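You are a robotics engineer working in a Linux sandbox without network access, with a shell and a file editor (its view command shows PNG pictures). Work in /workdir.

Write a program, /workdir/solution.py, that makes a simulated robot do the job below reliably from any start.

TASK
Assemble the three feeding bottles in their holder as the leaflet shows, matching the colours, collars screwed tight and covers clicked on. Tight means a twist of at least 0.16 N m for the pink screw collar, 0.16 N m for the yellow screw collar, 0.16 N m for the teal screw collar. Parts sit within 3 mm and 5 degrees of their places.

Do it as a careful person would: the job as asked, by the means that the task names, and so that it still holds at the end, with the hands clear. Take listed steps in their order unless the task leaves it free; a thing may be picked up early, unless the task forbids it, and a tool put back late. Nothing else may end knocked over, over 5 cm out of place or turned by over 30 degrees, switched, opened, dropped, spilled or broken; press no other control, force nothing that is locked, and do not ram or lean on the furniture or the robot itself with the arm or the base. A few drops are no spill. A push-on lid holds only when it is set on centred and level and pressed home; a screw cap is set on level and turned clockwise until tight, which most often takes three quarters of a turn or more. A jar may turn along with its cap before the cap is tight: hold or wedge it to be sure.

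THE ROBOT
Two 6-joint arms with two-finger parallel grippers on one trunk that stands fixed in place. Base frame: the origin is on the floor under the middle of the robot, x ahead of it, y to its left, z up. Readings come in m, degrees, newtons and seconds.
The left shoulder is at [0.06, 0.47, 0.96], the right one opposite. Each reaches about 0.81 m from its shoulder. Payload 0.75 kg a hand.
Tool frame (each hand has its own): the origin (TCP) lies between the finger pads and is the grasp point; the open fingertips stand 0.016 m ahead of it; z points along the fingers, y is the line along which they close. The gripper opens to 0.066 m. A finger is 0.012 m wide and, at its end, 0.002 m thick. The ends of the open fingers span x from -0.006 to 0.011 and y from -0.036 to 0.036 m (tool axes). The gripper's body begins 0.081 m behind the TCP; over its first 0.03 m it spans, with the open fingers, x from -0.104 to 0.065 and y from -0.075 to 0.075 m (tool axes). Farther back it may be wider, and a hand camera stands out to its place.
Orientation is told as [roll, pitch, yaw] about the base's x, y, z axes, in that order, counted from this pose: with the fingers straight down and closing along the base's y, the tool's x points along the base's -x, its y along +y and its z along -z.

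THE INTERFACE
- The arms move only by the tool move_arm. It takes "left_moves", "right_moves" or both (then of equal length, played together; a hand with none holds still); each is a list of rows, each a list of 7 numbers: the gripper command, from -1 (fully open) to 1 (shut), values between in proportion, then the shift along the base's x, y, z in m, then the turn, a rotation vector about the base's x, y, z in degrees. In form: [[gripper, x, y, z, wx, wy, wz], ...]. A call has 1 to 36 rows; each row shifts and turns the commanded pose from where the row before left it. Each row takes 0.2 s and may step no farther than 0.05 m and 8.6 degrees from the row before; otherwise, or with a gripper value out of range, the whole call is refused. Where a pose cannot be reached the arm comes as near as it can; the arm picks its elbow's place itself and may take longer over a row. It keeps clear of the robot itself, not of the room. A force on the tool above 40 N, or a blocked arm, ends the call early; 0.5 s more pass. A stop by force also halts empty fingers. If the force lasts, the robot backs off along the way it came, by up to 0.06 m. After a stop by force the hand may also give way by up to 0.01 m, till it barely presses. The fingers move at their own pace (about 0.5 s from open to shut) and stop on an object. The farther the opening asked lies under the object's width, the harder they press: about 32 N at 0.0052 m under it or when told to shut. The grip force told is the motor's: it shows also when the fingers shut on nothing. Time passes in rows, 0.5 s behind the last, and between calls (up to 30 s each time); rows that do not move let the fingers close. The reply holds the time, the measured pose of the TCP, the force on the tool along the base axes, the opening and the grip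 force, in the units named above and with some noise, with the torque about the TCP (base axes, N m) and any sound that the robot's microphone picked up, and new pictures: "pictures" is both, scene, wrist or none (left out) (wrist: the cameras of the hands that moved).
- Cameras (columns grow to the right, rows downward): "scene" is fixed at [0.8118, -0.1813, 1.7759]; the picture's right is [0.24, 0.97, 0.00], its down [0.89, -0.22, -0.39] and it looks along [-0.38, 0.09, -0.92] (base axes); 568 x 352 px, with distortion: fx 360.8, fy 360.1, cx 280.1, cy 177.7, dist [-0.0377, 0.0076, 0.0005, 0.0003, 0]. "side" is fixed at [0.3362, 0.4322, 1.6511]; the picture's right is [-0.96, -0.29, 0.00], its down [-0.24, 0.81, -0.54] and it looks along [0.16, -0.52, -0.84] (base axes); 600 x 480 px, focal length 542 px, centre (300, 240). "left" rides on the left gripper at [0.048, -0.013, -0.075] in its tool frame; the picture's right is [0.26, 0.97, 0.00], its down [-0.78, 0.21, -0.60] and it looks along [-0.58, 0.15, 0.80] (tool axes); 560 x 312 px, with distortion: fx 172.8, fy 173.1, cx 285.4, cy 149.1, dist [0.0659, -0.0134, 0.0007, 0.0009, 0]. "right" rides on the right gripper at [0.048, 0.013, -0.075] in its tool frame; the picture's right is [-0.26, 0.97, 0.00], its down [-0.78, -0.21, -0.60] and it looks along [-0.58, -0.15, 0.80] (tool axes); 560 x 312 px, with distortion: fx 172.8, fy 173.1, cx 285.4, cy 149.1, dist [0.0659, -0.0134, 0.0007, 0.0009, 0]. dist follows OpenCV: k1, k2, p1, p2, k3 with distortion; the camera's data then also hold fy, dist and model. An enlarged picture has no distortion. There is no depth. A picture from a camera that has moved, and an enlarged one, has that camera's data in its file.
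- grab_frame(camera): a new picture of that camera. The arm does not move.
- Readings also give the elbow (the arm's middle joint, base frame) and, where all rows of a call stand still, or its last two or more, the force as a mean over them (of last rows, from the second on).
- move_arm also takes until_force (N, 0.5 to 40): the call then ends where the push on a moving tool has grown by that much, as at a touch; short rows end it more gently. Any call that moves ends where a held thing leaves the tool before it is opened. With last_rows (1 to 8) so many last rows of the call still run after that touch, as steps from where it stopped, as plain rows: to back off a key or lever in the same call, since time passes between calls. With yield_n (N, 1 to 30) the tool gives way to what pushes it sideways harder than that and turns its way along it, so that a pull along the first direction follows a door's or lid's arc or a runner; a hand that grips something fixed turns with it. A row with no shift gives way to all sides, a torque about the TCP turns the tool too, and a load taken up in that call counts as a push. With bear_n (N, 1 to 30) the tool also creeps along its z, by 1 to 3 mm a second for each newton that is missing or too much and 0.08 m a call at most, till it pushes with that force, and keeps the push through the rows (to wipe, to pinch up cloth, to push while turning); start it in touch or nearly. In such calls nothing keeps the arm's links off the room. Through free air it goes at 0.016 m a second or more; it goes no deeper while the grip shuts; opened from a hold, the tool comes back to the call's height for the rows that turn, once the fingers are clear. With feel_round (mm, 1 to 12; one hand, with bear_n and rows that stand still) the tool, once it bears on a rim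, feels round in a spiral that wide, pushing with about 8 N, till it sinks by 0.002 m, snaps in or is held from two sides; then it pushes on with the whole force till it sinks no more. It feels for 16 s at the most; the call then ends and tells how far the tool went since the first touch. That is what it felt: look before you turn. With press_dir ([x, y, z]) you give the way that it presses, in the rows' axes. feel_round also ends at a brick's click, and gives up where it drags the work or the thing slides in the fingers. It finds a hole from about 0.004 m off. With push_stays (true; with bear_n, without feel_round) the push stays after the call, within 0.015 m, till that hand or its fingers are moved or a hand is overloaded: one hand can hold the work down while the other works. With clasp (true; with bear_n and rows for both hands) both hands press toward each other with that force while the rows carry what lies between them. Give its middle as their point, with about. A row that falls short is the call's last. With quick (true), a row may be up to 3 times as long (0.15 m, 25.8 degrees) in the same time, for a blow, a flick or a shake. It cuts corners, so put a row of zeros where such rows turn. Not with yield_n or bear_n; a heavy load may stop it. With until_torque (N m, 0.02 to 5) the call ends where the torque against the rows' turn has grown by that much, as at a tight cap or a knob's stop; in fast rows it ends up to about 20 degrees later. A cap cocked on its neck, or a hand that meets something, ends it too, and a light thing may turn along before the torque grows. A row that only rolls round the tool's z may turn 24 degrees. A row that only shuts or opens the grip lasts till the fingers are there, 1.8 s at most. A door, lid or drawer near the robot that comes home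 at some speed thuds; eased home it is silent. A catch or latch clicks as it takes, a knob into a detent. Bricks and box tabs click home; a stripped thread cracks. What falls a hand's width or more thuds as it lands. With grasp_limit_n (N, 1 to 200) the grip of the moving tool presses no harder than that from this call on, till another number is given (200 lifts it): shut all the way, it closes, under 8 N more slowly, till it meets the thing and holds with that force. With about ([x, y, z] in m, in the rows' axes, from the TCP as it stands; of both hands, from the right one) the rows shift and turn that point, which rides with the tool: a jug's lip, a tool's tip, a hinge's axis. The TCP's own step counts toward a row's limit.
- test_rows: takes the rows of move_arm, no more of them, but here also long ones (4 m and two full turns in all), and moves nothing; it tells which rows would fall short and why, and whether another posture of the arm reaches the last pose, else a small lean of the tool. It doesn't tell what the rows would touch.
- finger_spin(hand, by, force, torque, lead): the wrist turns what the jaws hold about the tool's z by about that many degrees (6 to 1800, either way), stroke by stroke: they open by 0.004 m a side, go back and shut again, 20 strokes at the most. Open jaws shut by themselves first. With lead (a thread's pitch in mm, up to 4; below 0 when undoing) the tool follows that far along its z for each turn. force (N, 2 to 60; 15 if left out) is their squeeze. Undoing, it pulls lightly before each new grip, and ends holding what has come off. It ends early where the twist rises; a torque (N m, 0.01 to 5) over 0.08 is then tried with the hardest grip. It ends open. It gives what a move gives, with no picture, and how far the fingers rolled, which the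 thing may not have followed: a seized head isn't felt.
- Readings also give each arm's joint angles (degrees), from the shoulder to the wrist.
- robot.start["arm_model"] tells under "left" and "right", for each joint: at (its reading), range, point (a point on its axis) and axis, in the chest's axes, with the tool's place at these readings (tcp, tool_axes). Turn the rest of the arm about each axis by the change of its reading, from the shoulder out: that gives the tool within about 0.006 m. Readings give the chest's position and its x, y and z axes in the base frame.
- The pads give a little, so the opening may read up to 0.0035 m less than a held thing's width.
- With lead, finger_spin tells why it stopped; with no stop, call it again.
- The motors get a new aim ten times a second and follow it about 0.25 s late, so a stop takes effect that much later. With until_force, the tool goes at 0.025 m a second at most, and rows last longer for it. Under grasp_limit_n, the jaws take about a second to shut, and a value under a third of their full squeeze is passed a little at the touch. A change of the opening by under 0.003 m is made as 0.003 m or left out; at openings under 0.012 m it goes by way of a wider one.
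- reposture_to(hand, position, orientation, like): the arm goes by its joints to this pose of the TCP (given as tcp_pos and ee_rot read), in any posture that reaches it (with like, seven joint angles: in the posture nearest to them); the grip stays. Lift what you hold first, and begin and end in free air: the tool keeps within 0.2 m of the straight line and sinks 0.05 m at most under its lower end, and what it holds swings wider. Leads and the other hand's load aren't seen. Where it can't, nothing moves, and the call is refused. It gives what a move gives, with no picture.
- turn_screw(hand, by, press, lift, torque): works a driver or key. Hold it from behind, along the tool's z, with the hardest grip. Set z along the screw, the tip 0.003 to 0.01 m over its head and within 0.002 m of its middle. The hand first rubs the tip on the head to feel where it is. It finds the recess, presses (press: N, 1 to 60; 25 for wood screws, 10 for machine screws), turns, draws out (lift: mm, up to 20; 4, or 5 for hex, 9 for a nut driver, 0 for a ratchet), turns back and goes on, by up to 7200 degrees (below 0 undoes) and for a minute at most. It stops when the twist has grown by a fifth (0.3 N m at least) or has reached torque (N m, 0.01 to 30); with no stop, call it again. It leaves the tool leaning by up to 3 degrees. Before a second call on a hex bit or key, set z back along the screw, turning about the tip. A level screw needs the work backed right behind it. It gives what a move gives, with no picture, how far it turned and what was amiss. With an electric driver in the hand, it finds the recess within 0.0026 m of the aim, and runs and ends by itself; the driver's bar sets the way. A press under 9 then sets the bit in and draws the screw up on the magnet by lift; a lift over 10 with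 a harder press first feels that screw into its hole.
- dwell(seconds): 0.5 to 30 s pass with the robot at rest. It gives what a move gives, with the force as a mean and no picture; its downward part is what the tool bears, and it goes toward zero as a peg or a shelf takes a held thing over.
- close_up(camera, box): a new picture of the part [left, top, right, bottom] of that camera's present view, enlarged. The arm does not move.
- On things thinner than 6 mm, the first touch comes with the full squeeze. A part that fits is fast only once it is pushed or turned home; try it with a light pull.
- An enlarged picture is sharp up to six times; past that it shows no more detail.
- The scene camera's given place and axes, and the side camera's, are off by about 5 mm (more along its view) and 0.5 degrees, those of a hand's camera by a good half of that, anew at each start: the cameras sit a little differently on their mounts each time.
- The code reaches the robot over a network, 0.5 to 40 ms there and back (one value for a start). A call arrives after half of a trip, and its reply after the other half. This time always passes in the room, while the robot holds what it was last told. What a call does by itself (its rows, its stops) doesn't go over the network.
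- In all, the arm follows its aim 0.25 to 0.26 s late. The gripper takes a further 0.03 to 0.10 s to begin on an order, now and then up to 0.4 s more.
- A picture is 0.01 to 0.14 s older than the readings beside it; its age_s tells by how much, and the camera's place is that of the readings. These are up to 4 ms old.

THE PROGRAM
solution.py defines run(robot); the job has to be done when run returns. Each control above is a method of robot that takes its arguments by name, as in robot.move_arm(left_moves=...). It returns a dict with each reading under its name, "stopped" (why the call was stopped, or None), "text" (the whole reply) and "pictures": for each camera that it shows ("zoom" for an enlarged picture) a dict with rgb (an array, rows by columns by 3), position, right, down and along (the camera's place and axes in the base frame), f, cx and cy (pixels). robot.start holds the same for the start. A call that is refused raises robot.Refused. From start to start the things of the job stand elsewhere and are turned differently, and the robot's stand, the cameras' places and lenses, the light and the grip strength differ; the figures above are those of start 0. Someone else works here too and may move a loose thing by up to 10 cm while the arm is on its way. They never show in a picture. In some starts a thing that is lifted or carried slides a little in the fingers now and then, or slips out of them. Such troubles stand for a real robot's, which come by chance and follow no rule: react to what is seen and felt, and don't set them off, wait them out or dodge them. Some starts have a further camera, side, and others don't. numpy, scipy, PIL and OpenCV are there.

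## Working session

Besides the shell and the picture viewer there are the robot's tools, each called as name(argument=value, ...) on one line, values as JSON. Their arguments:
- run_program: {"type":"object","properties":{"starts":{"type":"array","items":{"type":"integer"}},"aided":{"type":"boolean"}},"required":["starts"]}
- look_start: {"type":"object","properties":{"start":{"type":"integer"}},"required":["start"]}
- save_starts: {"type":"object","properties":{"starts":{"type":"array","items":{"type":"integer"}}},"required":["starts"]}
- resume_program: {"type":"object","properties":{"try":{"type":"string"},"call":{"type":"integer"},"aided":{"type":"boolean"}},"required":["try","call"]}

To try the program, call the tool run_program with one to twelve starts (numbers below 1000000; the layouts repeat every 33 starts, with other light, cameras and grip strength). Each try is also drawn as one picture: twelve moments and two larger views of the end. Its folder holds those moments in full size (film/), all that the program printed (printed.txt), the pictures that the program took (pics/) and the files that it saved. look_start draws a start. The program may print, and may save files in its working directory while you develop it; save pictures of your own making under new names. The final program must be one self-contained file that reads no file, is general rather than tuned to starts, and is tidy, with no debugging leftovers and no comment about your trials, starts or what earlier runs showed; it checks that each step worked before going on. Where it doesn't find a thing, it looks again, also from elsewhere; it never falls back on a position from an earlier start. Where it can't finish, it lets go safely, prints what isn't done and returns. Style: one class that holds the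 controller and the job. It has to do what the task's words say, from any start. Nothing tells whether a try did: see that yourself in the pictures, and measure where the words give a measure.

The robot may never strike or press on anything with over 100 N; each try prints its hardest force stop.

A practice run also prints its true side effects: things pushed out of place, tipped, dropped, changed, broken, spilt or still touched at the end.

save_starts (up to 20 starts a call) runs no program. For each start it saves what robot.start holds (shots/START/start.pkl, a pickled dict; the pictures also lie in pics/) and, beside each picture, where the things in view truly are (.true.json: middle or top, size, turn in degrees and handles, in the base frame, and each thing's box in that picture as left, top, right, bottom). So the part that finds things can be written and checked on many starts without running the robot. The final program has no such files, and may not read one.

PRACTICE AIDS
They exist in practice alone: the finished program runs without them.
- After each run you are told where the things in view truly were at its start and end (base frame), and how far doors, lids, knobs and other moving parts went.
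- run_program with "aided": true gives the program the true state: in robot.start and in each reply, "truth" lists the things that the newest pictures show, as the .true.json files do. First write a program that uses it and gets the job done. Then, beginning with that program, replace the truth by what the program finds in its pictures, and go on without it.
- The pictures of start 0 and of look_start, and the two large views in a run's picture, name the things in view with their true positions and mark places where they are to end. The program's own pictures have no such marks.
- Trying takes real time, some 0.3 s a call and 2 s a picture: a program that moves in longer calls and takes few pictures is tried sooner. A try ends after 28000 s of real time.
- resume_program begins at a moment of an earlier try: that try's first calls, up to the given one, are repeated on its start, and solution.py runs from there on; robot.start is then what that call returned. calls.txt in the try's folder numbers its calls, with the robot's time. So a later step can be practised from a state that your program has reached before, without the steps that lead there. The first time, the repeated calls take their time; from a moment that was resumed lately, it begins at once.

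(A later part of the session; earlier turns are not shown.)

run_program(starts=[49,41,40])

```text
start 49: the program ran to its end; ended at 576 s after 441 calls; force stops 0; side effects: none; picture: runs/012_start49/film.png
truly, at the start (base frame, m): pink feeding bottle middle [0.331, -0.045, 0.805], turned 28.0 degrees; blue vent tube middle [0.326, 0.182, 0.764], turned -131.0 degrees; silicone teat middle [0.543, -0.155, 0.773], turned -111.0 degrees; yellow feeding bottle middle [0.29, 0.254, 0.805], turned -173.0 degrees; blue vent tube middle [0.481, 0.246, 0.764], turned 176.0 degrees; silicone teat middle [0.299, -0.181, 0.773], turned 100.0 degrees; teal feeding bottle middle [0.423, 0.331, 0.805], turned 83.0 degrees; blue vent tube middle [0.425, 0.173, 0.764], turned 180.0 degrees; silicone teat middle [0.563, -0.342, 0.773], turned 24.0 degrees; pink screw collar middle [0.389, -0.244, 0.763], turned -159.0 degrees; pink teat cover middle [0.545, -0.24, 0.776], turned -90.0 degrees; yellow screw collar middle [0.46, -0.163, 0.763], turned -90.0 degrees; yellow teat cover middle [0.29, -0.304, 0.776], turned 74.0 degrees; teal screw collar middle [0.335, 0.068, 0.763], turned 67.0 degrees; teal teat cover middle [0.448, -0.333, 0.776], turned -176.0 degrees; bottle work board middle [0.435, 0.005, 0.767], turned -90.0 degrees
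truly, at the end (base frame, m): pink feeding bottle middle [0.459, 0.084, 0.814], turned 44.0 degrees; blue vent tube middle [0.459, 0.004, 0.834], turned 109.0 degrees; silicone teat middle [0.459, 0.004, 0.891], turned -97.0 degrees; yellow feeding bottle middle [0.459, 0.005, 0.814], turned 98.0 degrees; blue vent tube middle [0.459, -0.076, 0.834], turned 60.0 degrees; silicone teat middle [0.459, -0.076, 0.891], turned -35.0 degrees; teal feeding bottle middle [0.459, -0.076, 0.814], turned -4.0 degrees; blue vent tube middle [0.458, 0.083, 0.834], turned 6.0 degrees; silicone teat middle [0.402, -0.037, 0.763], turned 55.0 degrees; pink screw collar middle [0.459, 0.084, 0.874], turned 171.0 degrees; pink teat cover middle [0.458, 0.084, 0.904], turned -105.0 degrees; yellow screw collar middle [0.459, 0.005, 0.874], turned -113.0 degrees; yellow teat cover middle [0.459, 0.005, 0.904], turned 15.0 degrees; teal screw collar middle [0.459, -0.076, 0.874], turned 30.0 degrees; teal teat cover middle [0.459, -0.076, 0.904], turned 153.0 degrees; bottle holder middle [0.459, 0.004, 0.768], turned -90.0 degrees

start 41: the program ran to its end; ended at 404 s after 333 calls; force stops 0; side effects: none; picture: runs/012_start41/film.png
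truly, at the start (base frame, m): pink feeding bottle middle [0.49, 0.123, 0.805], turned -72.0 degrees; blue vent tube middle [0.374, 0.247, 0.764], turned -96.0 degrees; silicone teat middle [0.337, -0.267, 0.773], turned -149.0 degrees; yellow feeding bottle middle [0.362, 0.152, 0.805], turned -144.0 degrees; blue vent tube middle [0.514, 0.234, 0.764], turned -99.0 degrees; silicone teat middle [0.424, -0.2, 0.773], turned -150.0 degrees; teal feeding bottle middle [0.386, -0.021, 0.805], turned -16.0 degrees; blue vent tube middle [0.654, 0.254, 0.783], turned 33.0 degrees; silicone teat middle [0.627, -0.394, 0.773], turned -126.0 degrees; pink screw collar middle [0.51, -0.367, 0.763], turned -90.0 degrees; pink teat cover middle [0.595, -0.29, 0.776], turned -90.0 degrees; yellow screw collar middle [0.599, -0.208, 0.763], turned -140.0 degrees; yellow teat cover middle [0.425, -0.275, 0.776], turned 134.0 degrees; teal screw collar middle [0.531, -0.297, 0.763], turned 100.0 degrees; teal teat cover middle [0.349, -0.35, 0.776], turned 99.0 degrees; bottle work board middle [0.485, -0.045, 0.767], turned -90.0 degrees
truly, at the end (base frame, m): pink feeding bottle middle [0.509, 0.035, 0.814], turned -102.0 degrees; blue vent tube middle [0.51, -0.126, 0.834], turned 82.0 degrees; silicone teat middle [0.509, 0.037, 0.891], turned -62.0 degrees; yellow feeding bottle middle [0.51, -0.044, 0.814], turned -147.0 degrees; blue vent tube middle [0.51, -0.045, 0.834], turned 47.0 degrees; silicone teat middle [0.358, -0.065, 0.773], turned 175.0 degrees; teal feeding bottle middle [0.51, -0.125, 0.814], turned -54.0 degrees; blue vent tube middle [0.509, 0.036, 0.834], turned -13.0 degrees; silicone teat middle [0.627, -0.394, 0.773], turned -126.0 degrees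; pink screw collar middle [0.51, -0.367, 0.763], turned -90.0 degrees; pink teat cover middle [0.595, -0.29, 0.776], turned -90.0 degrees; yellow screw collar middle [0.599, -0.208, 0.763], turned -140.0 degrees; yellow teat cover middle [0.425, -0.275, 0.776], turned 134.0 degrees; teal screw collar middle [0.531, -0.297, 0.763], turned 100.0 degrees; teal teat cover middle [0.349, -0.35, 0.776], turned 99.0 degrees
kdir/dev/job.py", line 1581, in work
    self.fit(kind, colour)
    ~~~~~~~~^^^^^^^^^^^^^^
  File "/workdir/dev/job.py", line 1567, in fit
    raise RuntimeError(f"the {kind} of the {colour} bottle does not get into its place")
RuntimeError: the teat of the yellow bottle does not get into its place

start 40: the program ran to its end; ended at 875 s after 744 calls; force stops 0; side effects: feed teat3 on the floor; picture: runs/012_start40/film.png
truly, at the start (base frame, m): pink feeding bottle middle [0.508, 0.29, 0.805], turned -23.0 degrees; blue vent tube middle [0.61, 0.226, 0.764], turned 123.0 degrees; silicone teat middle [0.494, -0.206, 0.773], turned -81.0 degrees; yellow feeding bottle middle [0.451, 0.175, 0.805], turned 46.0 degrees; blue vent tube middle [0.453, 0.055, 0.764], turned -157.0 degrees; silicone teat middle [0.635, -0.214, 0.773], turned -90.0 degrees; teal feeding bottle middle [0.598, 0.297, 0.805], turned 176.0 degrees; blue vent tube middle [0.719, 0.272, 0.764], turned -146.0 degrees; silicone teat middle [0.678, -0.351, 0.773], turned -157.0 degrees; pink screw collar middle [0.462, -0.37, 0.763], turned 84.0 degrees; pink teat cover middle [0.722, -0.26, 0.776], turned 34.0 degrees; yellow screw collar middle [0.476, -0.023, 0.763], turned 130.0 degrees; yellow teat cover middle [0.445, -0.291, 0.776], turned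 159.0 degrees; teal screw collar middle [0.461, -0.12, 0.763], turned 116.0 degrees; teal teat cover middle [0.614, -0.286, 0.776], turned -93.0 degrees; bottle holder middle [0.61, -0.045, 0.768], turned -90.0 degrees
truly, at the end (base frame, m): pink feeding bottle middle [0.609, 0.035, 0.814], turned -1.0 degrees; blue vent tube middle [0.61, 0.034, 0.834], turned 22.0 degrees; silicone teat middle [0.61, 0.035, 0.891], turned -96.0 degrees; yellow feeding bottle middle [0.61, -0.045, 0.814], turned 69.0 degrees; blue vent tube middle [0.61, -0.124, 0.834], turned 92.0 degrees; silicone teat middle [0.538, 0.046, 0.773], turned -97.0 degrees; teal feeding bottle middle [0.61, -0.125, 0.814], turned 124.0 degrees; blue vent tube middle [0.611, -0.045, 0.834], turned 70.0 degrees; silicone teat middle [0.177, -0.025, 0.057], turned -56.0 degrees; pink screw collar middle [0.462, -0.37, 0.763], turned 84.0 degrees; pink teat cover middle [0.722, -0.26, 0.776], turned 34.0 degrees; yellow screw collar middle [0.476, -0.023, 0.763], turned 130.0 degrees; yellow teat cover middle [0.445, -0.291, 0.776], turned 159.0 degrees; teal screw collar middle [0.461, -0.12, 0.763], turned 116.0 degrees; teal teat cover middle [0.614, -0.286, 0.776], turned -93.0 degrees
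kdir/dev/job.py", line 1581, in work
    self.fit(kind, colour)
    ~~~~~~~~^^^^^^^^^^^^^^
  File "/workdir/dev/job.py", line 1567, in fit
    raise RuntimeError(f"the {kind} of the {colour} bottle does not get into its place")
RuntimeError: the teat of the yellow bottle does not get into its place
```

```bash
cd /workdir/runs && cat > ../dev/lg.sh <<'E'
#!/bin/bash
# lg.sh run from to [pattern-to-drop]
awk -v a=$2 -v b=$3 '$1+0>=a && $1+0<=b' /workdir/runs/$1/log.txt | grep -v "${4:-XXXX}" | sed 's/  */ /g; s/\[ /[/g; s/ \]/]/g' | cut -c1-${5:-130}
E
chmod +x ../dev/lg.sh; grep "=====" 012_start49/log.txt | grep -v lined | awk '{printf "%s:%s_%s ",$1,$4,$5}'; echo; n=$(grep "===== tube teal" 012_start49/log.txt | awk '{print $1}'); ../dev/lg.sh 012_start49 $n $((n+36)) "=====" ; echo; n=$(grep "===== teat pink" 012_start41/log.txt | awk '{print $1}'); ../dev/lg.sh 012_start41 $n 333 "=====\|locate" | head -40
```

```text
43:calibrated_real 63:bottle_pink 83:bottle_yellow 105:bottle_teal 126:tube_pink 162:tube_yellow 181:tube_teal 213:teat_pink 268:teat_yellow 308:teat_teal 329:collar_pink 350:collar_yellow 369:collar_teal 399:cover_pink 420:cover_yellow 441:cover_teal 
 181 269 stack teal d [0.2 0.2 1.1 0. 0.1 0.] 79.00 0.79 at [24.3 -78.6 9.1] tilt 0.2
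 181 269 seated tube d [-0.3 0.6 1.4 0.1 0.4 0.] 0.45 1.00 at [23.3 -78. 40.3] tilt 0.3
 181 269 plan right 0.553 True
 184 280 locate teat d [-0.6 0.7 0.6 -3.2 4.9 -0.] 0.52 0.98 at [126.9 -348.1 16.4] tilt 0.4
 184 280 plan right 0.316 True
 186 281 locate teat d [0.3 -0.2 0. -0.5 0.5 -0.] 0.47 0.94 at [127.3 -348.3 16.4] tilt 0.4
 188 283 locate teat d [0.4 0.4 -0.8 0.2 -0.1 -0.] 0.34 0.98 at [127.6 -347.8 15.6] tilt 0.1
 190 286 gripped 32.200 7.000 [-0. 0.2 -1.2]
 193 288 inspect teat d [0.9 1.1 1. -2.9 3.8 -0.] 0.88 0.72 in hand [-2.4 -0.4 9.1] axis [-0.697 -0.034 -0.717]
 193 288 seat cost 0.046
 195 293 inspect teat d [0.6 0.4 0.2 3.7 -2.8 0.1] 0.86 0.94 in hand [-2.9 -0.8 9.4] axis [-0.641 -0.005 -0.768]
 195 293 stack pink d [-1.2 0.7 1.2 -0.1 0.1 0.] 231.00 0.78 at [23.6 80.5 10.2] tilt 0.2
 197 294 inspect teat d [-0. -0.3 -0.2 -1. 1.5 0.] 0.84 0.94 in hand [-2.6 -0.9 9.3] axis [-0.659 -0.026 -0.752]
 197 294 stack pink d [-0.2 -0.1 0.4 -0.1 0.2 -0.] 220.00 0.82 at [23.2 80.3 10.6] tilt 0.3
 201 298 lined [-0.4 -0.6 -2.1 -1.2 1.2 1.1]
 203 299 inspect teat d [0.1 0.5 0.1 -0.5 -0.7 -0.] 0.86 0.94 in hand [-3. -0.9 9.6] axis [-0.663 -0.012 -0.749]
 203 299 stack pink d [0.1 0.1 -0.3 -0.1 0. 0.] 207.00 0.79 at [23.2 80.1 10.3] tilt 0.4
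 203 299 down [2.4 1.1 8.6 0.1 -1. 0.2] [9.5, 10.4, 0.2]
 206 301 inspect teat d [-0. 0.2 0. 0.1 -0.5 -0.] 0.86 0.97 in hand [-3.2 -0.8 9.7] axis [-0.66 -0.004 -0.751]
 206 301 stack pink d [-0.7 -0.7 -0.6 -0.1 0.1 -0.] 239.00 0.82 at [22.3 79.3 9.7] tilt 0.6
 208 302 lined [0.131 -0.19 0.118 0.06 -0.079 -0.127]
 210 304 inspect teat d [0.5 0.6 -6.2 -11.6 3.1 0.1] 0.84 0.76 in hand [0.4 -1.1 14.7] axis [-0.801 -0.003 -0.598]
 210 304 stack pink d [0.5 0.4 0.3 -0. -0. 0.] 166.00 0.77 at [22.8 79.6 10.] tilt 0.6
 210 304 down [-0.1 -2.8 -4.7 -10.9 3. -0.4] [0.9, 0.4, 4.7]
 213 307 stack pink d [-0. -0.1 -0.3 -0. -0.1 0.] 151.00 0.89 at [22.9 79.5 9.7] tilt 0.6
 213 307 seated teat d [-0.4 -0.7 0.5 0.5 -0.3 -0.] 0.64 0.94 at [23.3 79.8 118.8] tilt 0.1
 213 307 plan right 0.156 True
 215 311 locate teat d [-1.2 -0.6 1.1 -0.6 0.7 -0.] 0.54 0.89 at [107.2 -161. 15.6] tilt 1.0
 217 312 locate teat d [0.2 0. -0.7 0.2 -0. -0.] 0.60 0.96 at [107.3 -161. 15.] tilt 0.8

 230 313 stack pink d [-0.6 0.1 -0.8 -0. 0. -0.] 124.00 0.77 at [23. 80.1 9.9] tilt 0.5
 230 313 seated teat d [-0.1 -0.1 0.3 0.3 0.3 -0.] 0.60 0.96 at [22.6 81.1 118.7] tilt 0.3
 230 313 plan right 0.234 True
 238 322 gripped 27.900 2.200 [1.6 -0.2 -0.1]
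 241 325 inspect teat d [2.4 0. -1.6 30.9 -4. 0.2] 0.91 0.74 in hand [0.5 -0.9 11.5] axis [0.102 0.074 -0.992]
 241 325 seat cost inf
 241 325 aside 0.175 [0.369 -0.064 0.745] [0. 0. 1.]
 248 336 plan right 0.114 True
 265 346 survey 8 of 8 pcov:t1/q0.87 ycov:t0/q0.75 pcol:t1/q0.79 tcov:t1/q0.70 tcol:t0/q0.73 ycol:t0/q0.68 tea:t1/q0.49 tea:t0/q0.
 265 346 plan right 0.113 True
 282 360 survey 8 of 8 pcov:t1/q0.87 ycov:t0/q0.75 pcol:t1/q0.79 tcov:t1/q0.70 tcol:t0/q0.74 ycol:t0/q0.66 tea:t1/q0.49 tea:t0/q0.
 282 360 plan right 0.108 True
 299 374 survey 8 of 8 pcov:t1/q0.87 ycov:t0/q0.75 pcol:t1/q0.79 tcov:t1/q0.71 tcol:t0/q0.73 ycol:t0/q0.67 tea:t1/q0.49 tea:t0/q0.
 299 374 plan right 0.110 True
 316 389 survey 8 of 8 pcov:t1/q0.87 ycov:t0/q0.75 pcol:t0/q0.79 tcov:t1/q0.71 tcol:t0/q0.73 ycol:t0/q0.68 tea:t1/q0.49 tea:t0/q0.
 316 389 plan right 0.114 True
 333 404 survey 8 of 8 pcov:t1/q0.88 ycov:t0/q0.75 pcol:t0/q0.79 tcov:t1/q0.70 tcol:t0/q0.73 ycol:t0/q0.68 tea:t1/q0.50 tea:t0/q0.
 333 404 end real 637 cpu 70
```

```bash
cd /workdir/runs && n=$(grep "===== tube teal" 012_start40/log.txt | awk '{print $1}'); ../dev/lg.sh 012_start40 $n 744 "=====\|locate\|stack\|inspect\|lined" 110 | head -70
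```

```text
 476 603 seated tube d [-0.1 0.5 1.5 -0.1 0.4 -0.] 0.46 0.95 at [22.7 -79.3 40.6] tilt 0.2
 476 603 plan right 2.166 True
 489 614 survey 9 of 9 pcov:t0/q0.89 tcov:t0/q0.79 ycov:t1/q0.71 tcol:t0/q0.65 ycol:t0/q0.63 pcol:t0/q0.58 tea
 489 614 plan right 2.100 True
 496 631 gripped 31.400 0.500 [-1.1 -0.1 -2.1]
 499 634 seat cost inf
 499 634 aside 1.702 [0.454 0.093 0.751] [0. 0. 1.]
 504 646 plan right 1.640 True
 510 657 gripped 30.200 10.500 [0.685 0.565 -0.188]
 513 659 seat cost 1.277
 523 671 down [-2. -1.1 6.6 -7.6 6.3 -0.4] [7.5, 5.2, 10.7]
 532 678 down [8.8 -2.1 15.4 3.2 -3.6 -2.6] [-6.0, -2.2, 9.1]
 541 685 down [10.1 4.5 15.4 7.9 -10.8 -2.] [7.1, 7.3, 8.7]
 550 694 down [-0.2 3.4 10.5 -0.3 0.5 0.2] [-9.1, -4.7, 14.4]
 559 701 down [3.3 6.7 18.2 8.9 -12.6 0.4] [-7.2, -6.1, 17.6]
 568 709 down [-0.6 2.3 7.5 2.1 -0.5 -0.2] [-0.4, -2.0, 11.9]
 570 711 aside 5.437 [0.494 -0.187 0.751] [0. 0. 1.]
 581 731 plan right 5.632 False
 583 734 plan right 6.181 False
 585 736 plan right 5.697 False
 592 744 gripped 26.600 8.100 [-1.1 2.7 0.8]
 595 747 aside 4.826 [0.514 0.053 0.751] [0. 0. 1.]
 601 758 plan left 0.417 True
 604 767 plan left 0.416 True
 613 776 gripped 32.800 8.300 [-1.1 -0.6 -0.5]
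 616 778 seat cost 0.037
 625 789 down [3.1 -1.2 8. 1.3 2.1 -0.1] [3.2, -1.6, 8.1]
 634 796 down [2.6 -0.8 7.4 0. 0.1 0.1] [-4.3, 5.3, 4.3]
 642 801 down [1. 0.9 6.3 -4.3 -1.2 0.1] [-4.9, 4.3, 5.8]
 649 806 down [0.6 -0.3 7.1 -0.6 -1.1 -0.1] [-4.0, 2.7, 2.9]
 658 814 down [-1.8 1.9 -1. 10.7 7.8 -0.2] [-0.8, 0.9, 1.0]
 661 817 seated teat d [-0.2 0.1 0.1 -0.1 0. 0.] 0.60 0.94 at [23.6 80.2 119.2] tilt 0.8
 661 817 plan right 0.532 True
 675 825 survey 7 of 8 pcov:t0/q0.89 tcov:t0/q0.80 ycov:t0/q0.72 tcol:t0/q0.66 ycol:t0/q0.64 pcol:t0/q0.58 tea
 675 825 plan right 1.177 True
 688 833 survey 7 of 8 pcov:t0/q0.89 tcov:t0/q0.80 ycov:t0/q0.71 tcol:t0/q0.65 ycol:t0/q0.63 pcol:t0/q0.59 tea
 688 833 plan right 1.239 True
 701 840 survey 7 of 8 pcov:t0/q0.89 tcov:t0/q0.79 ycov:t0/q0.71 tcol:t0/q0.66 ycol:t0/q0.64 pcol:t0/q0.59 tea
 701 840 plan left 2.291 True
 704 852 plan right 1.005 True
 718 860 survey 7 of 8 pcov:t0/q0.88 tcov:t0/q0.79 ycov:t0/q0.71 tcol:t1/q0.65 ycol:t1/q0.63 pcol:t0/q0.59 tea
 718 860 plan right 2.355 True
 731 867 survey 7 of 8 pcov:t0/q0.89 tcov:t0/q0.80 ycov:t0/q0.71 tcol:t1/q0.65 ycol:t1/q0.63 pcol:t0/q0.59 tea
 731 867 plan right 1.255 True
 744 874 survey 7 of 8 pcov:t0/q0.89 tcov:t0/q0.79 ycov:t0/q0.71 tcol:t1/q0.65 ycol:t1/q0.64 pcol:t1/q0.60 tea
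 744 874 end real 1992 cpu 95
```

```bash
cd /workdir; wc -l dev/src/*; ls dev runs
```

```text
  119 dev/src/10_geometry.py
   60 dev/src/20_colours.py
  119 dev/src/30_shapes.py
  488 dev/src/40_vision.py
   57 dev/src/50_hand.py
  362 dev/src/60_job.py
  159 dev/src/70_plan.py
  218 dev/src/80_act.py
 1582 total
dev:
__pycache__
ba.py
ba2.py
build.py
cal1.pkl
colours.py
devjob.py
fitcol.py
job.py
kin.py
lg.sh
models.py
montage.py
mv.py
plotlay.py
rect.py
src
sub.py
t1.py
t10.py
t2.py
t3.py
t4.py
t5.py
t6.py
t7.py
t8.py
t9.py
truth.py
u1.py
u2.py
u3.py
u4.py
u5.py
u6.py
u7.py
u8.py
u9.py
v
vis.py
w1.py
w2.py
w3.py

runs:
003_start4
004_start4
005_start4
005_start5
006_start33
006_start36
006_start43
006_start46
006_start62
006_start63
007_start49
007_start52
008_start49
009_start40
009_start41
009_start44
009_start49
010_start40
010_start41
010_start44
010_start49
011_start40
011_start49
012_start40
012_start41
012_start49
```

```bash
cd /workdir/dev; cat src/10_geometry.py src/20_colours.py src/30_shapes.py
```

```text
import cv2
import numpy as np
from scipy.optimize import least_squares
from scipy.spatial.transform import Rotation
from types import SimpleNamespace as Record

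MM = 1e-3
DEG = np.pi / 180
UP = np.array([0.0, 0.0, 1.0])
HANDS = ("left", "right")
COLOURS = ("pink", "yellow", "teal")
STEPS = ("bottle", "tube", "teat", "collar", "cover")


# ---------------------------------------------------------------- geometry

def norm(v):
    return np.linalg.norm(v, axis=-1)


def unit(v):
    v = np.asarray(v, float)
    return v / np.maximum(norm(v), 1e-12)[..., None]


def frame(position=(0, 0, 0), rotation=np.eye(3)):
    """4 x 4 pose; both arguments may be stacks."""
    position = np.asarray(position, float)
    T = np.zeros(np.broadcast_shapes(position.shape[:-1], rotation.shape[:-2]) + (4, 4))
    T[..., :3, :3], T[..., :3, 3], T[..., 3, 3] = rotation, position, 1
    return T


def turn(axis, angle):
    """Pose turned about the x (0), y (1) or z (2) axis; the angle may be an array."""
    i, j = (axis + 1) % 3, (axis + 2) % 3
    T = np.tile(np.eye(4), np.shape(angle) + (1, 1))
    T[..., i, i] = T[..., j, j] = np.cos(angle)
    T[..., j, i], T[..., i, j] = np.sin(angle), -np.sin(angle)
    return T


def inverse(T):
    R = np.swapaxes(T[..., :3, :3], -1, -2)
    return frame(-(R @ T[..., :3, 3:])[..., 0], R)


def apply(T, points):
    return points @ T[:3, :3].T + T[:3, 3]


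def rotation(vector):
    return Rotation.from_rotvec(vector).as_matrix()


def difference(T, T0):
    """Shift and rotation vector, in world axes, that take T0 to T."""
    return np.r_[T[:3, 3] - T0[:3, 3], Rotation.from_matrix(T[:3, :3] @ T0[:3, :3].T).as_rotvec()]


def displaced(T, step):
    return frame(T[:3, 3] + step[:3], rotation(step[3:]) @ T[:3, :3])


def axis_frame(position, axis):
    """A pose whose z is the axis."""
    axis = unit(axis)
    x = unit(np.cross([0, 1, 0] if abs(axis[1]) < 0.9 else [1, 0, 0], axis))
    return frame(position, np.c_[x, np.cross(axis, x), axis])


def respun(T, like):
    """Pose T, turned about its own z to lie closest to another pose."""
    M = T[:3, :3].T @ like[:3, :3]
    return T @ turn(2, np.arctan2(M[1, 0] - M[0, 1], M[0, 0] + M[1, 1]))


def angle_between(a, b):
    return np.arccos(np.clip(unit(a) @ unit(b), -1, 1))


# ---------------------------------------------------------------- the arm

UPPER_ARM, FOREARM, HAND_LENGTH = np.array([0.06, 0.0, 0.3]), 0.3, 0.2


def forward(q):
    """Tool pose, seen from the shoulder, for joint angles q (..., 6)."""
    q = np.moveaxis(np.asarray(q), -1, 0)
    return (turn(2, q[0]) @ turn(1, q[1]) @ frame(UPPER_ARM) @ turn(1, q[2]) @ frame(UP * FOREARM)
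            @ turn(2, q[3]) @ turn(1, q[4]) @ turn(2, q[5]) @ frame(UP * HAND_LENGTH))


def solve_joints(T):
    """Elbow-up joint angles for tool poses seen from the shoulder; NaN where out of reach."""
    wrist = T[..., :3, 3] - HAND_LENGTH * T[..., :3, 2]
    upper, crook = norm(UPPER_ARM), np.arctan2(UPPER_ARM[0], UPPER_ARM[2])
    cosine = (norm(wrist) ** 2 - upper ** 2 - FOREARM ** 2) / (2 * upper * FOREARM)
    bend = np.arccos(np.where(np.abs(cosine) < 1, cosine, np.nan))
    waist = np.arctan2(wrist[..., 1], wrist[..., 0])
    shoulder = (np.arctan2(norm(wrist[..., :2]), wrist[..., 2]) - crook
                - np.arctan2(FOREARM * np.sin(bend), upper + FOREARM * np.cos(bend)))
    M = turn(1, -shoulder - bend - crook) @ turn(2, -waist) @ T
    return np.stack([waist, shoulder, bend + crook, np.arctan2(M[..., 1, 2], M[..., 0, 2]),
                     np.arccos(np.clip(M[..., 2, 2], -1, 1)), np.arctan2(M[..., 2, 1], -M[..., 2, 0])], -1)


def jacobian_of(q):
    return np.array([difference(T, forward(q)) for T in forward(q + np.eye(6) * 1e-5)]).T / 1e-5


def tool_pose(position, heading, tilt, roll=0.0):
    """Fingers down, then tilted toward the heading; at roll 0 the hand camera is underneath."""
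    return frame(position) @ turn(2, heading) @ turn(1, np.pi - tilt) @ turn(2, roll)


def dead_band(q):
    """Half the play that friction leaves between each joint and its command."""
    return np.array([0.08, 0.58 + 1.02 * abs(np.sin(q[1] + 0.2)), 0.25, 0.12, 0.12, 0.08]) * DEG


# ---------------------------------------------------------------- colours

PAINTS = ("any", "other", "mat", "wood", "white", "dark", "glass", "cream", "blue",
          *COLOURS, *("pale " + colour for colour in COLOURS))
PAINT = {name: index for index, name in enumerate(PAINTS)}
MAT_RGB = np.array([95.0, 130.0, 160.0])
# Paint, weight, then mean, spread and correlations of its tint, in a picture balanced on the mat.
TINTS = (
    ("mat", 4, (-0.294, 0.199, -0.02), (0.023, 0.021, 0.12), (-0.19, -0.11, -0.11)),
    ("wood", 4, (0.075, -0.173, 0.07), (0.025, 0.029, 0.15), (-0.44, -0.38, 0.26)),
    ("white", 1.5, (-0.084, 0.078, 0.36), (0.022, 0.022, 0.13), (-0.23, 0.10, -0.14)),
    ("dark", 4, (-0.062, 0.063, -1.31), (0.129, 0.110, 0.28), (-0.79, -0.23, 0.19)),
    ("glass", 1.5, (-0.212, 0.168, 0.02), (0.039, 0.026, 0.13), (-0.54, 0.07, -0.08)),
    ("glass", 0.6, (-0.054, 0.031, 0.06), (0.045, 0.058, 0.13), (-0.79, -0.19, 0.09)),
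    ("cream", 1, (-0.036, -0.028, 0.21), (0.035, 0.035, 0.18), (-0.66, -0.08, 0.09)),
    ("cream", 0.3, (-0.004, -0.068, -0.05), (0.032, 0.038, 0.2), (-0.8, 0, 0)),
    ("blue", 1, (-0.383, 0.376, -0.05), (0.055, 0.048, 0.21), (-0.77, 0.21, -0.40)),
    ("pink", 1, (0.381, 0.282, -0.30), (0.096, 0.039, 0.20), (0.50, -0.33, -0.31)),
    ("pale pink", 1, (0.233, 0.214, -0.01), (0.047, 0.029, 0.24), (0.08, -0.17, -0.44)),
    ("pale pink", 0.3, (0.223, 0.223, 0.13), (0.080, 0.041, 0.12), (0.84, -0.37, -0.40)),
    ("yellow", 1, (0.059, -0.842, 0.03), (0.049, 0.330, 0.20), (-0.74, -0.09, -0.03)),
    ("pale yellow", 1, (0.020, -0.606, 0.23), (0.036, 0.094, 0.20), (-0.58, -0.18, -0.14)),
    ("pale yellow", 0.3, (-0.001, -0.411, 0.38), (0.031, 0.192, 0.10), (-0.56, 0.09, -0.12)),
    ("teal", 1, (-0.911, 0.159, -0.15), (0.277, 0.036, 0.23), (-0.44, 0.17, -0.18)),
    ("pale teal", 1, (-0.675, 0.142, 0.08), (0.057, 0.023, 0.23), (-0.04, -0.30, -0.26)),
    ("pale teal", 0.3, (-0.588, 0.139, 0.17), (0.180, 0.023, 0.11), (-0.60, 0.17, -0.20)),
)
TINT_LOW, TINT_STEP, TINT_COUNT = np.float32([-1.5, -1.5, -2.0]), np.float32([0.0125, 0.0125, 0.14]), (176, 176, 21)


def tint_code(rgb):
    """Row of PAINT_ODDS for each colour: log red/green, log blue/green and log brightness, binned."""
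    red, green, blue = np.moveaxis(np.log((rgb + 8) / 138), -1, 0)
    bins = ((np.stack([red - green, blue - green, green], -1) - TINT_LOW) / TINT_STEP + 0.5).astype(np.int32)
    return np.ravel_multi_index(tuple(np.moveaxis(bins, -1, 0)), TINT_COUNT, mode="clip").astype(np.int32)


def paint_odds():
    """For every tint, the chance that it belongs to each paint."""
    tints = np.indices(TINT_COUNT, np.float32).reshape(3, -1).T * TINT_STEP + TINT_LOW
    odds = np.zeros((len(PAINTS), len(tints)), np.float32)
    for paint, weight, mean, spread, (ab, ac, bc) in TINTS:
        lit = (weight, mean, np.outer(spread, spread) * [[1, ab, ac], [ab, 1, bc], [ac, bc, 1]])
        shaded = (weight / 4, mean - 0.6 * UP, lit[2] * [[1.5, 1.5, 0], [1.5, 1.5, 0], [0, 0, 0]] + np.diag(0.08 * UP))
        for share, middle, covariance in (lit,) if paint in ("dark", "glass", "white") else (lit, shaded):
            root = np.linalg.cholesky(covariance)
            z = (tints - np.float32(middle)) @ np.float32(np.linalg.inv(root).T)
            odds[PAINT[paint]] += share / np.prod(np.diag(root)) * (1 + (z * z).sum(1) / 6) ** -4.5
    odds /= odds.sum(0) + 0.3
    for colour in COLOURS:
        strong, pale = odds[PAINT[colour]], odds[PAINT["pale " + colour]]
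        strong[:], pale[:] = strong + 0.7 * pale, pale + 0.7 * strong
    odds[PAINT["glass"]] += odds[PAINT["white"]]
    odds[PAINT["any"]] = 1
    return odds.T.astype(np.float16)


PAINT_ODDS = paint_odds()


# ---------------------------------------------------------------- shapes

GRAIN = 0.25 * MM
GLASS_FLOOR = (24.5 * MM, 3 * MM)


def lathe(paint, profile, anchor=None):
    """A turned shape from its section: (radius, height[, paint from here on]) in mm, anticlockwise."""
    start = np.array([corner[:2] for corner in profile]) * MM
    end = np.roll(start, -1, 0)
    along = unit(end - start)
    radius, height = start.max(0)
    section = np.zeros((int(height / GRAIN) + 4, int(radius / GRAIN) + 3), np.uint8)
    cv2.fillPoly(section, [np.int32((start / GRAIN + [0, 1]) * 16)], 1, shift=4)
    section[0] = 0
    envelope = np.maximum.accumulate(section[:, ::-1], 1)[:, ::-1]
    field = cv2.distanceTransform(1 - envelope, cv2.DIST_L2, 5) - cv2.distanceTransform(envelope, cv2.DIST_L2, 5)
    opaque = section.copy()
    if paint == "glass":
        band = next(index for index, corner in enumerate(profile) if len(corner) > 2)
        opaque[:] = 0
        opaque[int(start[band, 1] / GRAIN):int(end[band, 1] / GRAIN), -9:-2] = 1
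    skin = [circle(*(a + (b - a) * share), int(1000 * max(a[0], b[0])) + 4)
            for a, b in zip(start, end) if b[1] > a[1]
            for share in np.linspace(0, 1, int(norm(b - a) / 0.008) + 2)]
    return Record(start=start, end=end, along=along, normal=np.c_[along[:, 1], -along[:, 0]],
                  paint=np.array([PAINT[corner[2] if len(corner) > 2 else paint] for corner in profile]),
                  main_paint=PAINT[paint], radius=radius, height=height, section=section, opaque=opaque,
                  field=field * GRAIN, middle=UP * height / 2, anchor=UP * (anchor * MM if anchor else height / 2),
                  skin=np.unique(np.vstack(skin).round(5), axis=0), stencils={})


def circle(radius, height, count):
    angle = np.arange(count) * 2 * np.pi / count
    return np.c_[radius * np.cos(angle), radius * np.sin(angle), np.full(count, height)]


def section_cells(shape, points):
    row = np.clip(points[..., 2] / GRAIN + 1.5, 0, shape.section.shape[0] - 1).astype(int)
    column = np.minimum(np.hypot(points[..., 0], points[..., 1]) / GRAIN + 0.5, shape.section.shape[1] - 1)
    return row, column.astype(int)


def shape_distance(shape, points):
    """Distance of points (in the shape's frame) from its outside; negative within."""
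    radial = np.maximum(np.hypot(points[..., 0], points[..., 1]) - shape.radius, 0)
    axial = np.maximum(np.abs(points[..., 2] - shape.height / 2) - shape.height / 2, 0)
    inner = shape.field[section_cells(shape, points)]
    return np.where(radial + axial > 0, np.hypot(radial + np.maximum(inner, 0), axial), inner)


def box_distance(points, middle, half):
    outside = np.abs(points - middle) - half
    return norm(np.maximum(outside, 0)) + np.minimum(outside.max(-1), 0)


def make_shape(kind, colour):
    if kind == "bottle":
        return lathe("glass", [(0, 0), (22.5, 0), (24.8, 2), (25, 70, colour), (25.1, 82), (23, 89), (18.7, 95),
                               (18.7, 106), (15.6, 106), (15.6, 96), (0, 96)])
    if kind == "tube":
        return lathe("blue", [(0, 0), (2.8, 0), (3.9, 1.2), (3.9, 61), (15.2, 71.2), (15.2, 76.2), (18.1, 76.2),
                              (18.1, 78.8), (12.8, 78.8), (12.8, 87.2), (9.8, 87.2), (9.8, 76), (0, 66)], anchor=76)
    if kind == "teat":
        return lathe("cream", [(13.5, 0), (18.3, 0), (18.3, 2.5), (15.1, 2.5), (15.1, 11), (14, 17), (10.5, 23),
                               (6.5, 27.5), (5.2, 31), (5.9, 36), (5.2, 39.7), (3, 42.3), (0, 43), (0, 28),
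                               (13.5, 14)], anchor=14)
    if kind == "collar":
        return lathe(colour, [(19.7, 0), (23.6, 0), (23.6, 17), (20, 17), (20, 23), (15.75, 23), (15.75, 16.7),
                              (19.7, 16.7)])
    if kind == "cover":
        return lathe("pale " + colour, [(20.5, 0), (23.1, 0), (22.5, 31), (20.6, 41), (15.9, 47), (0, 47), (0, 44),
                                        (20.5, 30)])
    return lathe("white", [(25.3, 0), (30.2, 0), (30.2, 14, colour), (30.7, 14, colour), (30.7, 23.3, colour),
                           (28, 23.3), (25.3, 20.5)])


SHAPES = {(kind, colour): make_shape(kind, colour) for kind in STEPS + ("ring",)
          for colour in ((None,) if kind in ("tube", "teat") else COLOURS)}
# How each kind of part can rest: its usual tilt from upright, and the range on uneven ground (degrees).
# Tilts under 60 degrees need something to lean on.
RESTS = {"bottle": ((0, 0, 0), (90, 81, 99)),
         "tube": ((0, 0, 0), (79, 67, 91), (44, 36, 60), (180, 180, 180)),
         "teat": ((0, 0, 0), (25, 16, 31), (111, 99, 126)),
         "collar": ((0, 0, 0), (20, 14, 26), (90, 90, 90), (180, 180, 180)),
         "cover": ((0, 0, 0), (20, 14, 26), (91, 79, 103), (180, 180, 180))}

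# The work board, from the middle of its mat: boxes as (middle, half size), and the holder's rings.
BOARD_THICKNESS = 0.012
TABLE = (np.array([0.14, 0, -0.012]), np.array([0.345, 0.605, 0]))
BOARD = (np.array([0, 0, -0.006]), np.array([0.16, 0.35, 0.006]))
HOLDER = (np.array([0.025, 0, 0.00375]), np.array([0.042, 0.122, 0.00375]))
JIG = (np.array([0.025, 0, 0.004]), np.array([0.054, 0.134, 0.004]))
RACK = (np.array([0.1, 0.22, 0.021]), np.array([0.016, 0.086, 0.021]))
RING_PLACES = {colour: frame([0.025, 0.08 * (1 - index), 0.009]) for index, colour in enumerate(COLOURS)}
LEAFLET_SIZE, LEAFLET_SLOPE = (0.3, 0.42), 61 * DEG


def ground_height(points, supports):
    """Height of the table, or of the supports on it, under points given in the board's frame."""
    ground = np.full(points.shape[:-1], -BOARD_THICKNESS)
    for middle, half in supports:
        ground[(np.abs(points - middle) < half - 2 * MM)[..., :2].all(-1)] = middle[2] + half[2]
    return ground


def resting_pose(shape, anchor, heading, tilts, board, supports=None):
    """Of these tilts, the one at which the shape lies lowest over the anchor, on the supports or on level ground."""
    poses = frame(anchor) @ turn(2, heading) @ turn(1, np.asarray(tilts) * DEG) @ frame(-shape.anchor)
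    local = inverse(board) @ poses
    points = shape.skin @ np.swapaxes(local[:, :3, :3], 1, 2) + local[:, None, :3, 3]
    if supports is None:
        ground = ground_height(apply(inverse(board), anchor), (BOARD, JIG))
    else:
        ground = ground_height(points, supports)
    poses[:, 2, 3] += (ground - points[..., 2]).max(1)
    return poses[np.argmin(poses[:, 2, 3] + poses[:, 2, 2] * 0.8 * shape.anchor[2])]
```

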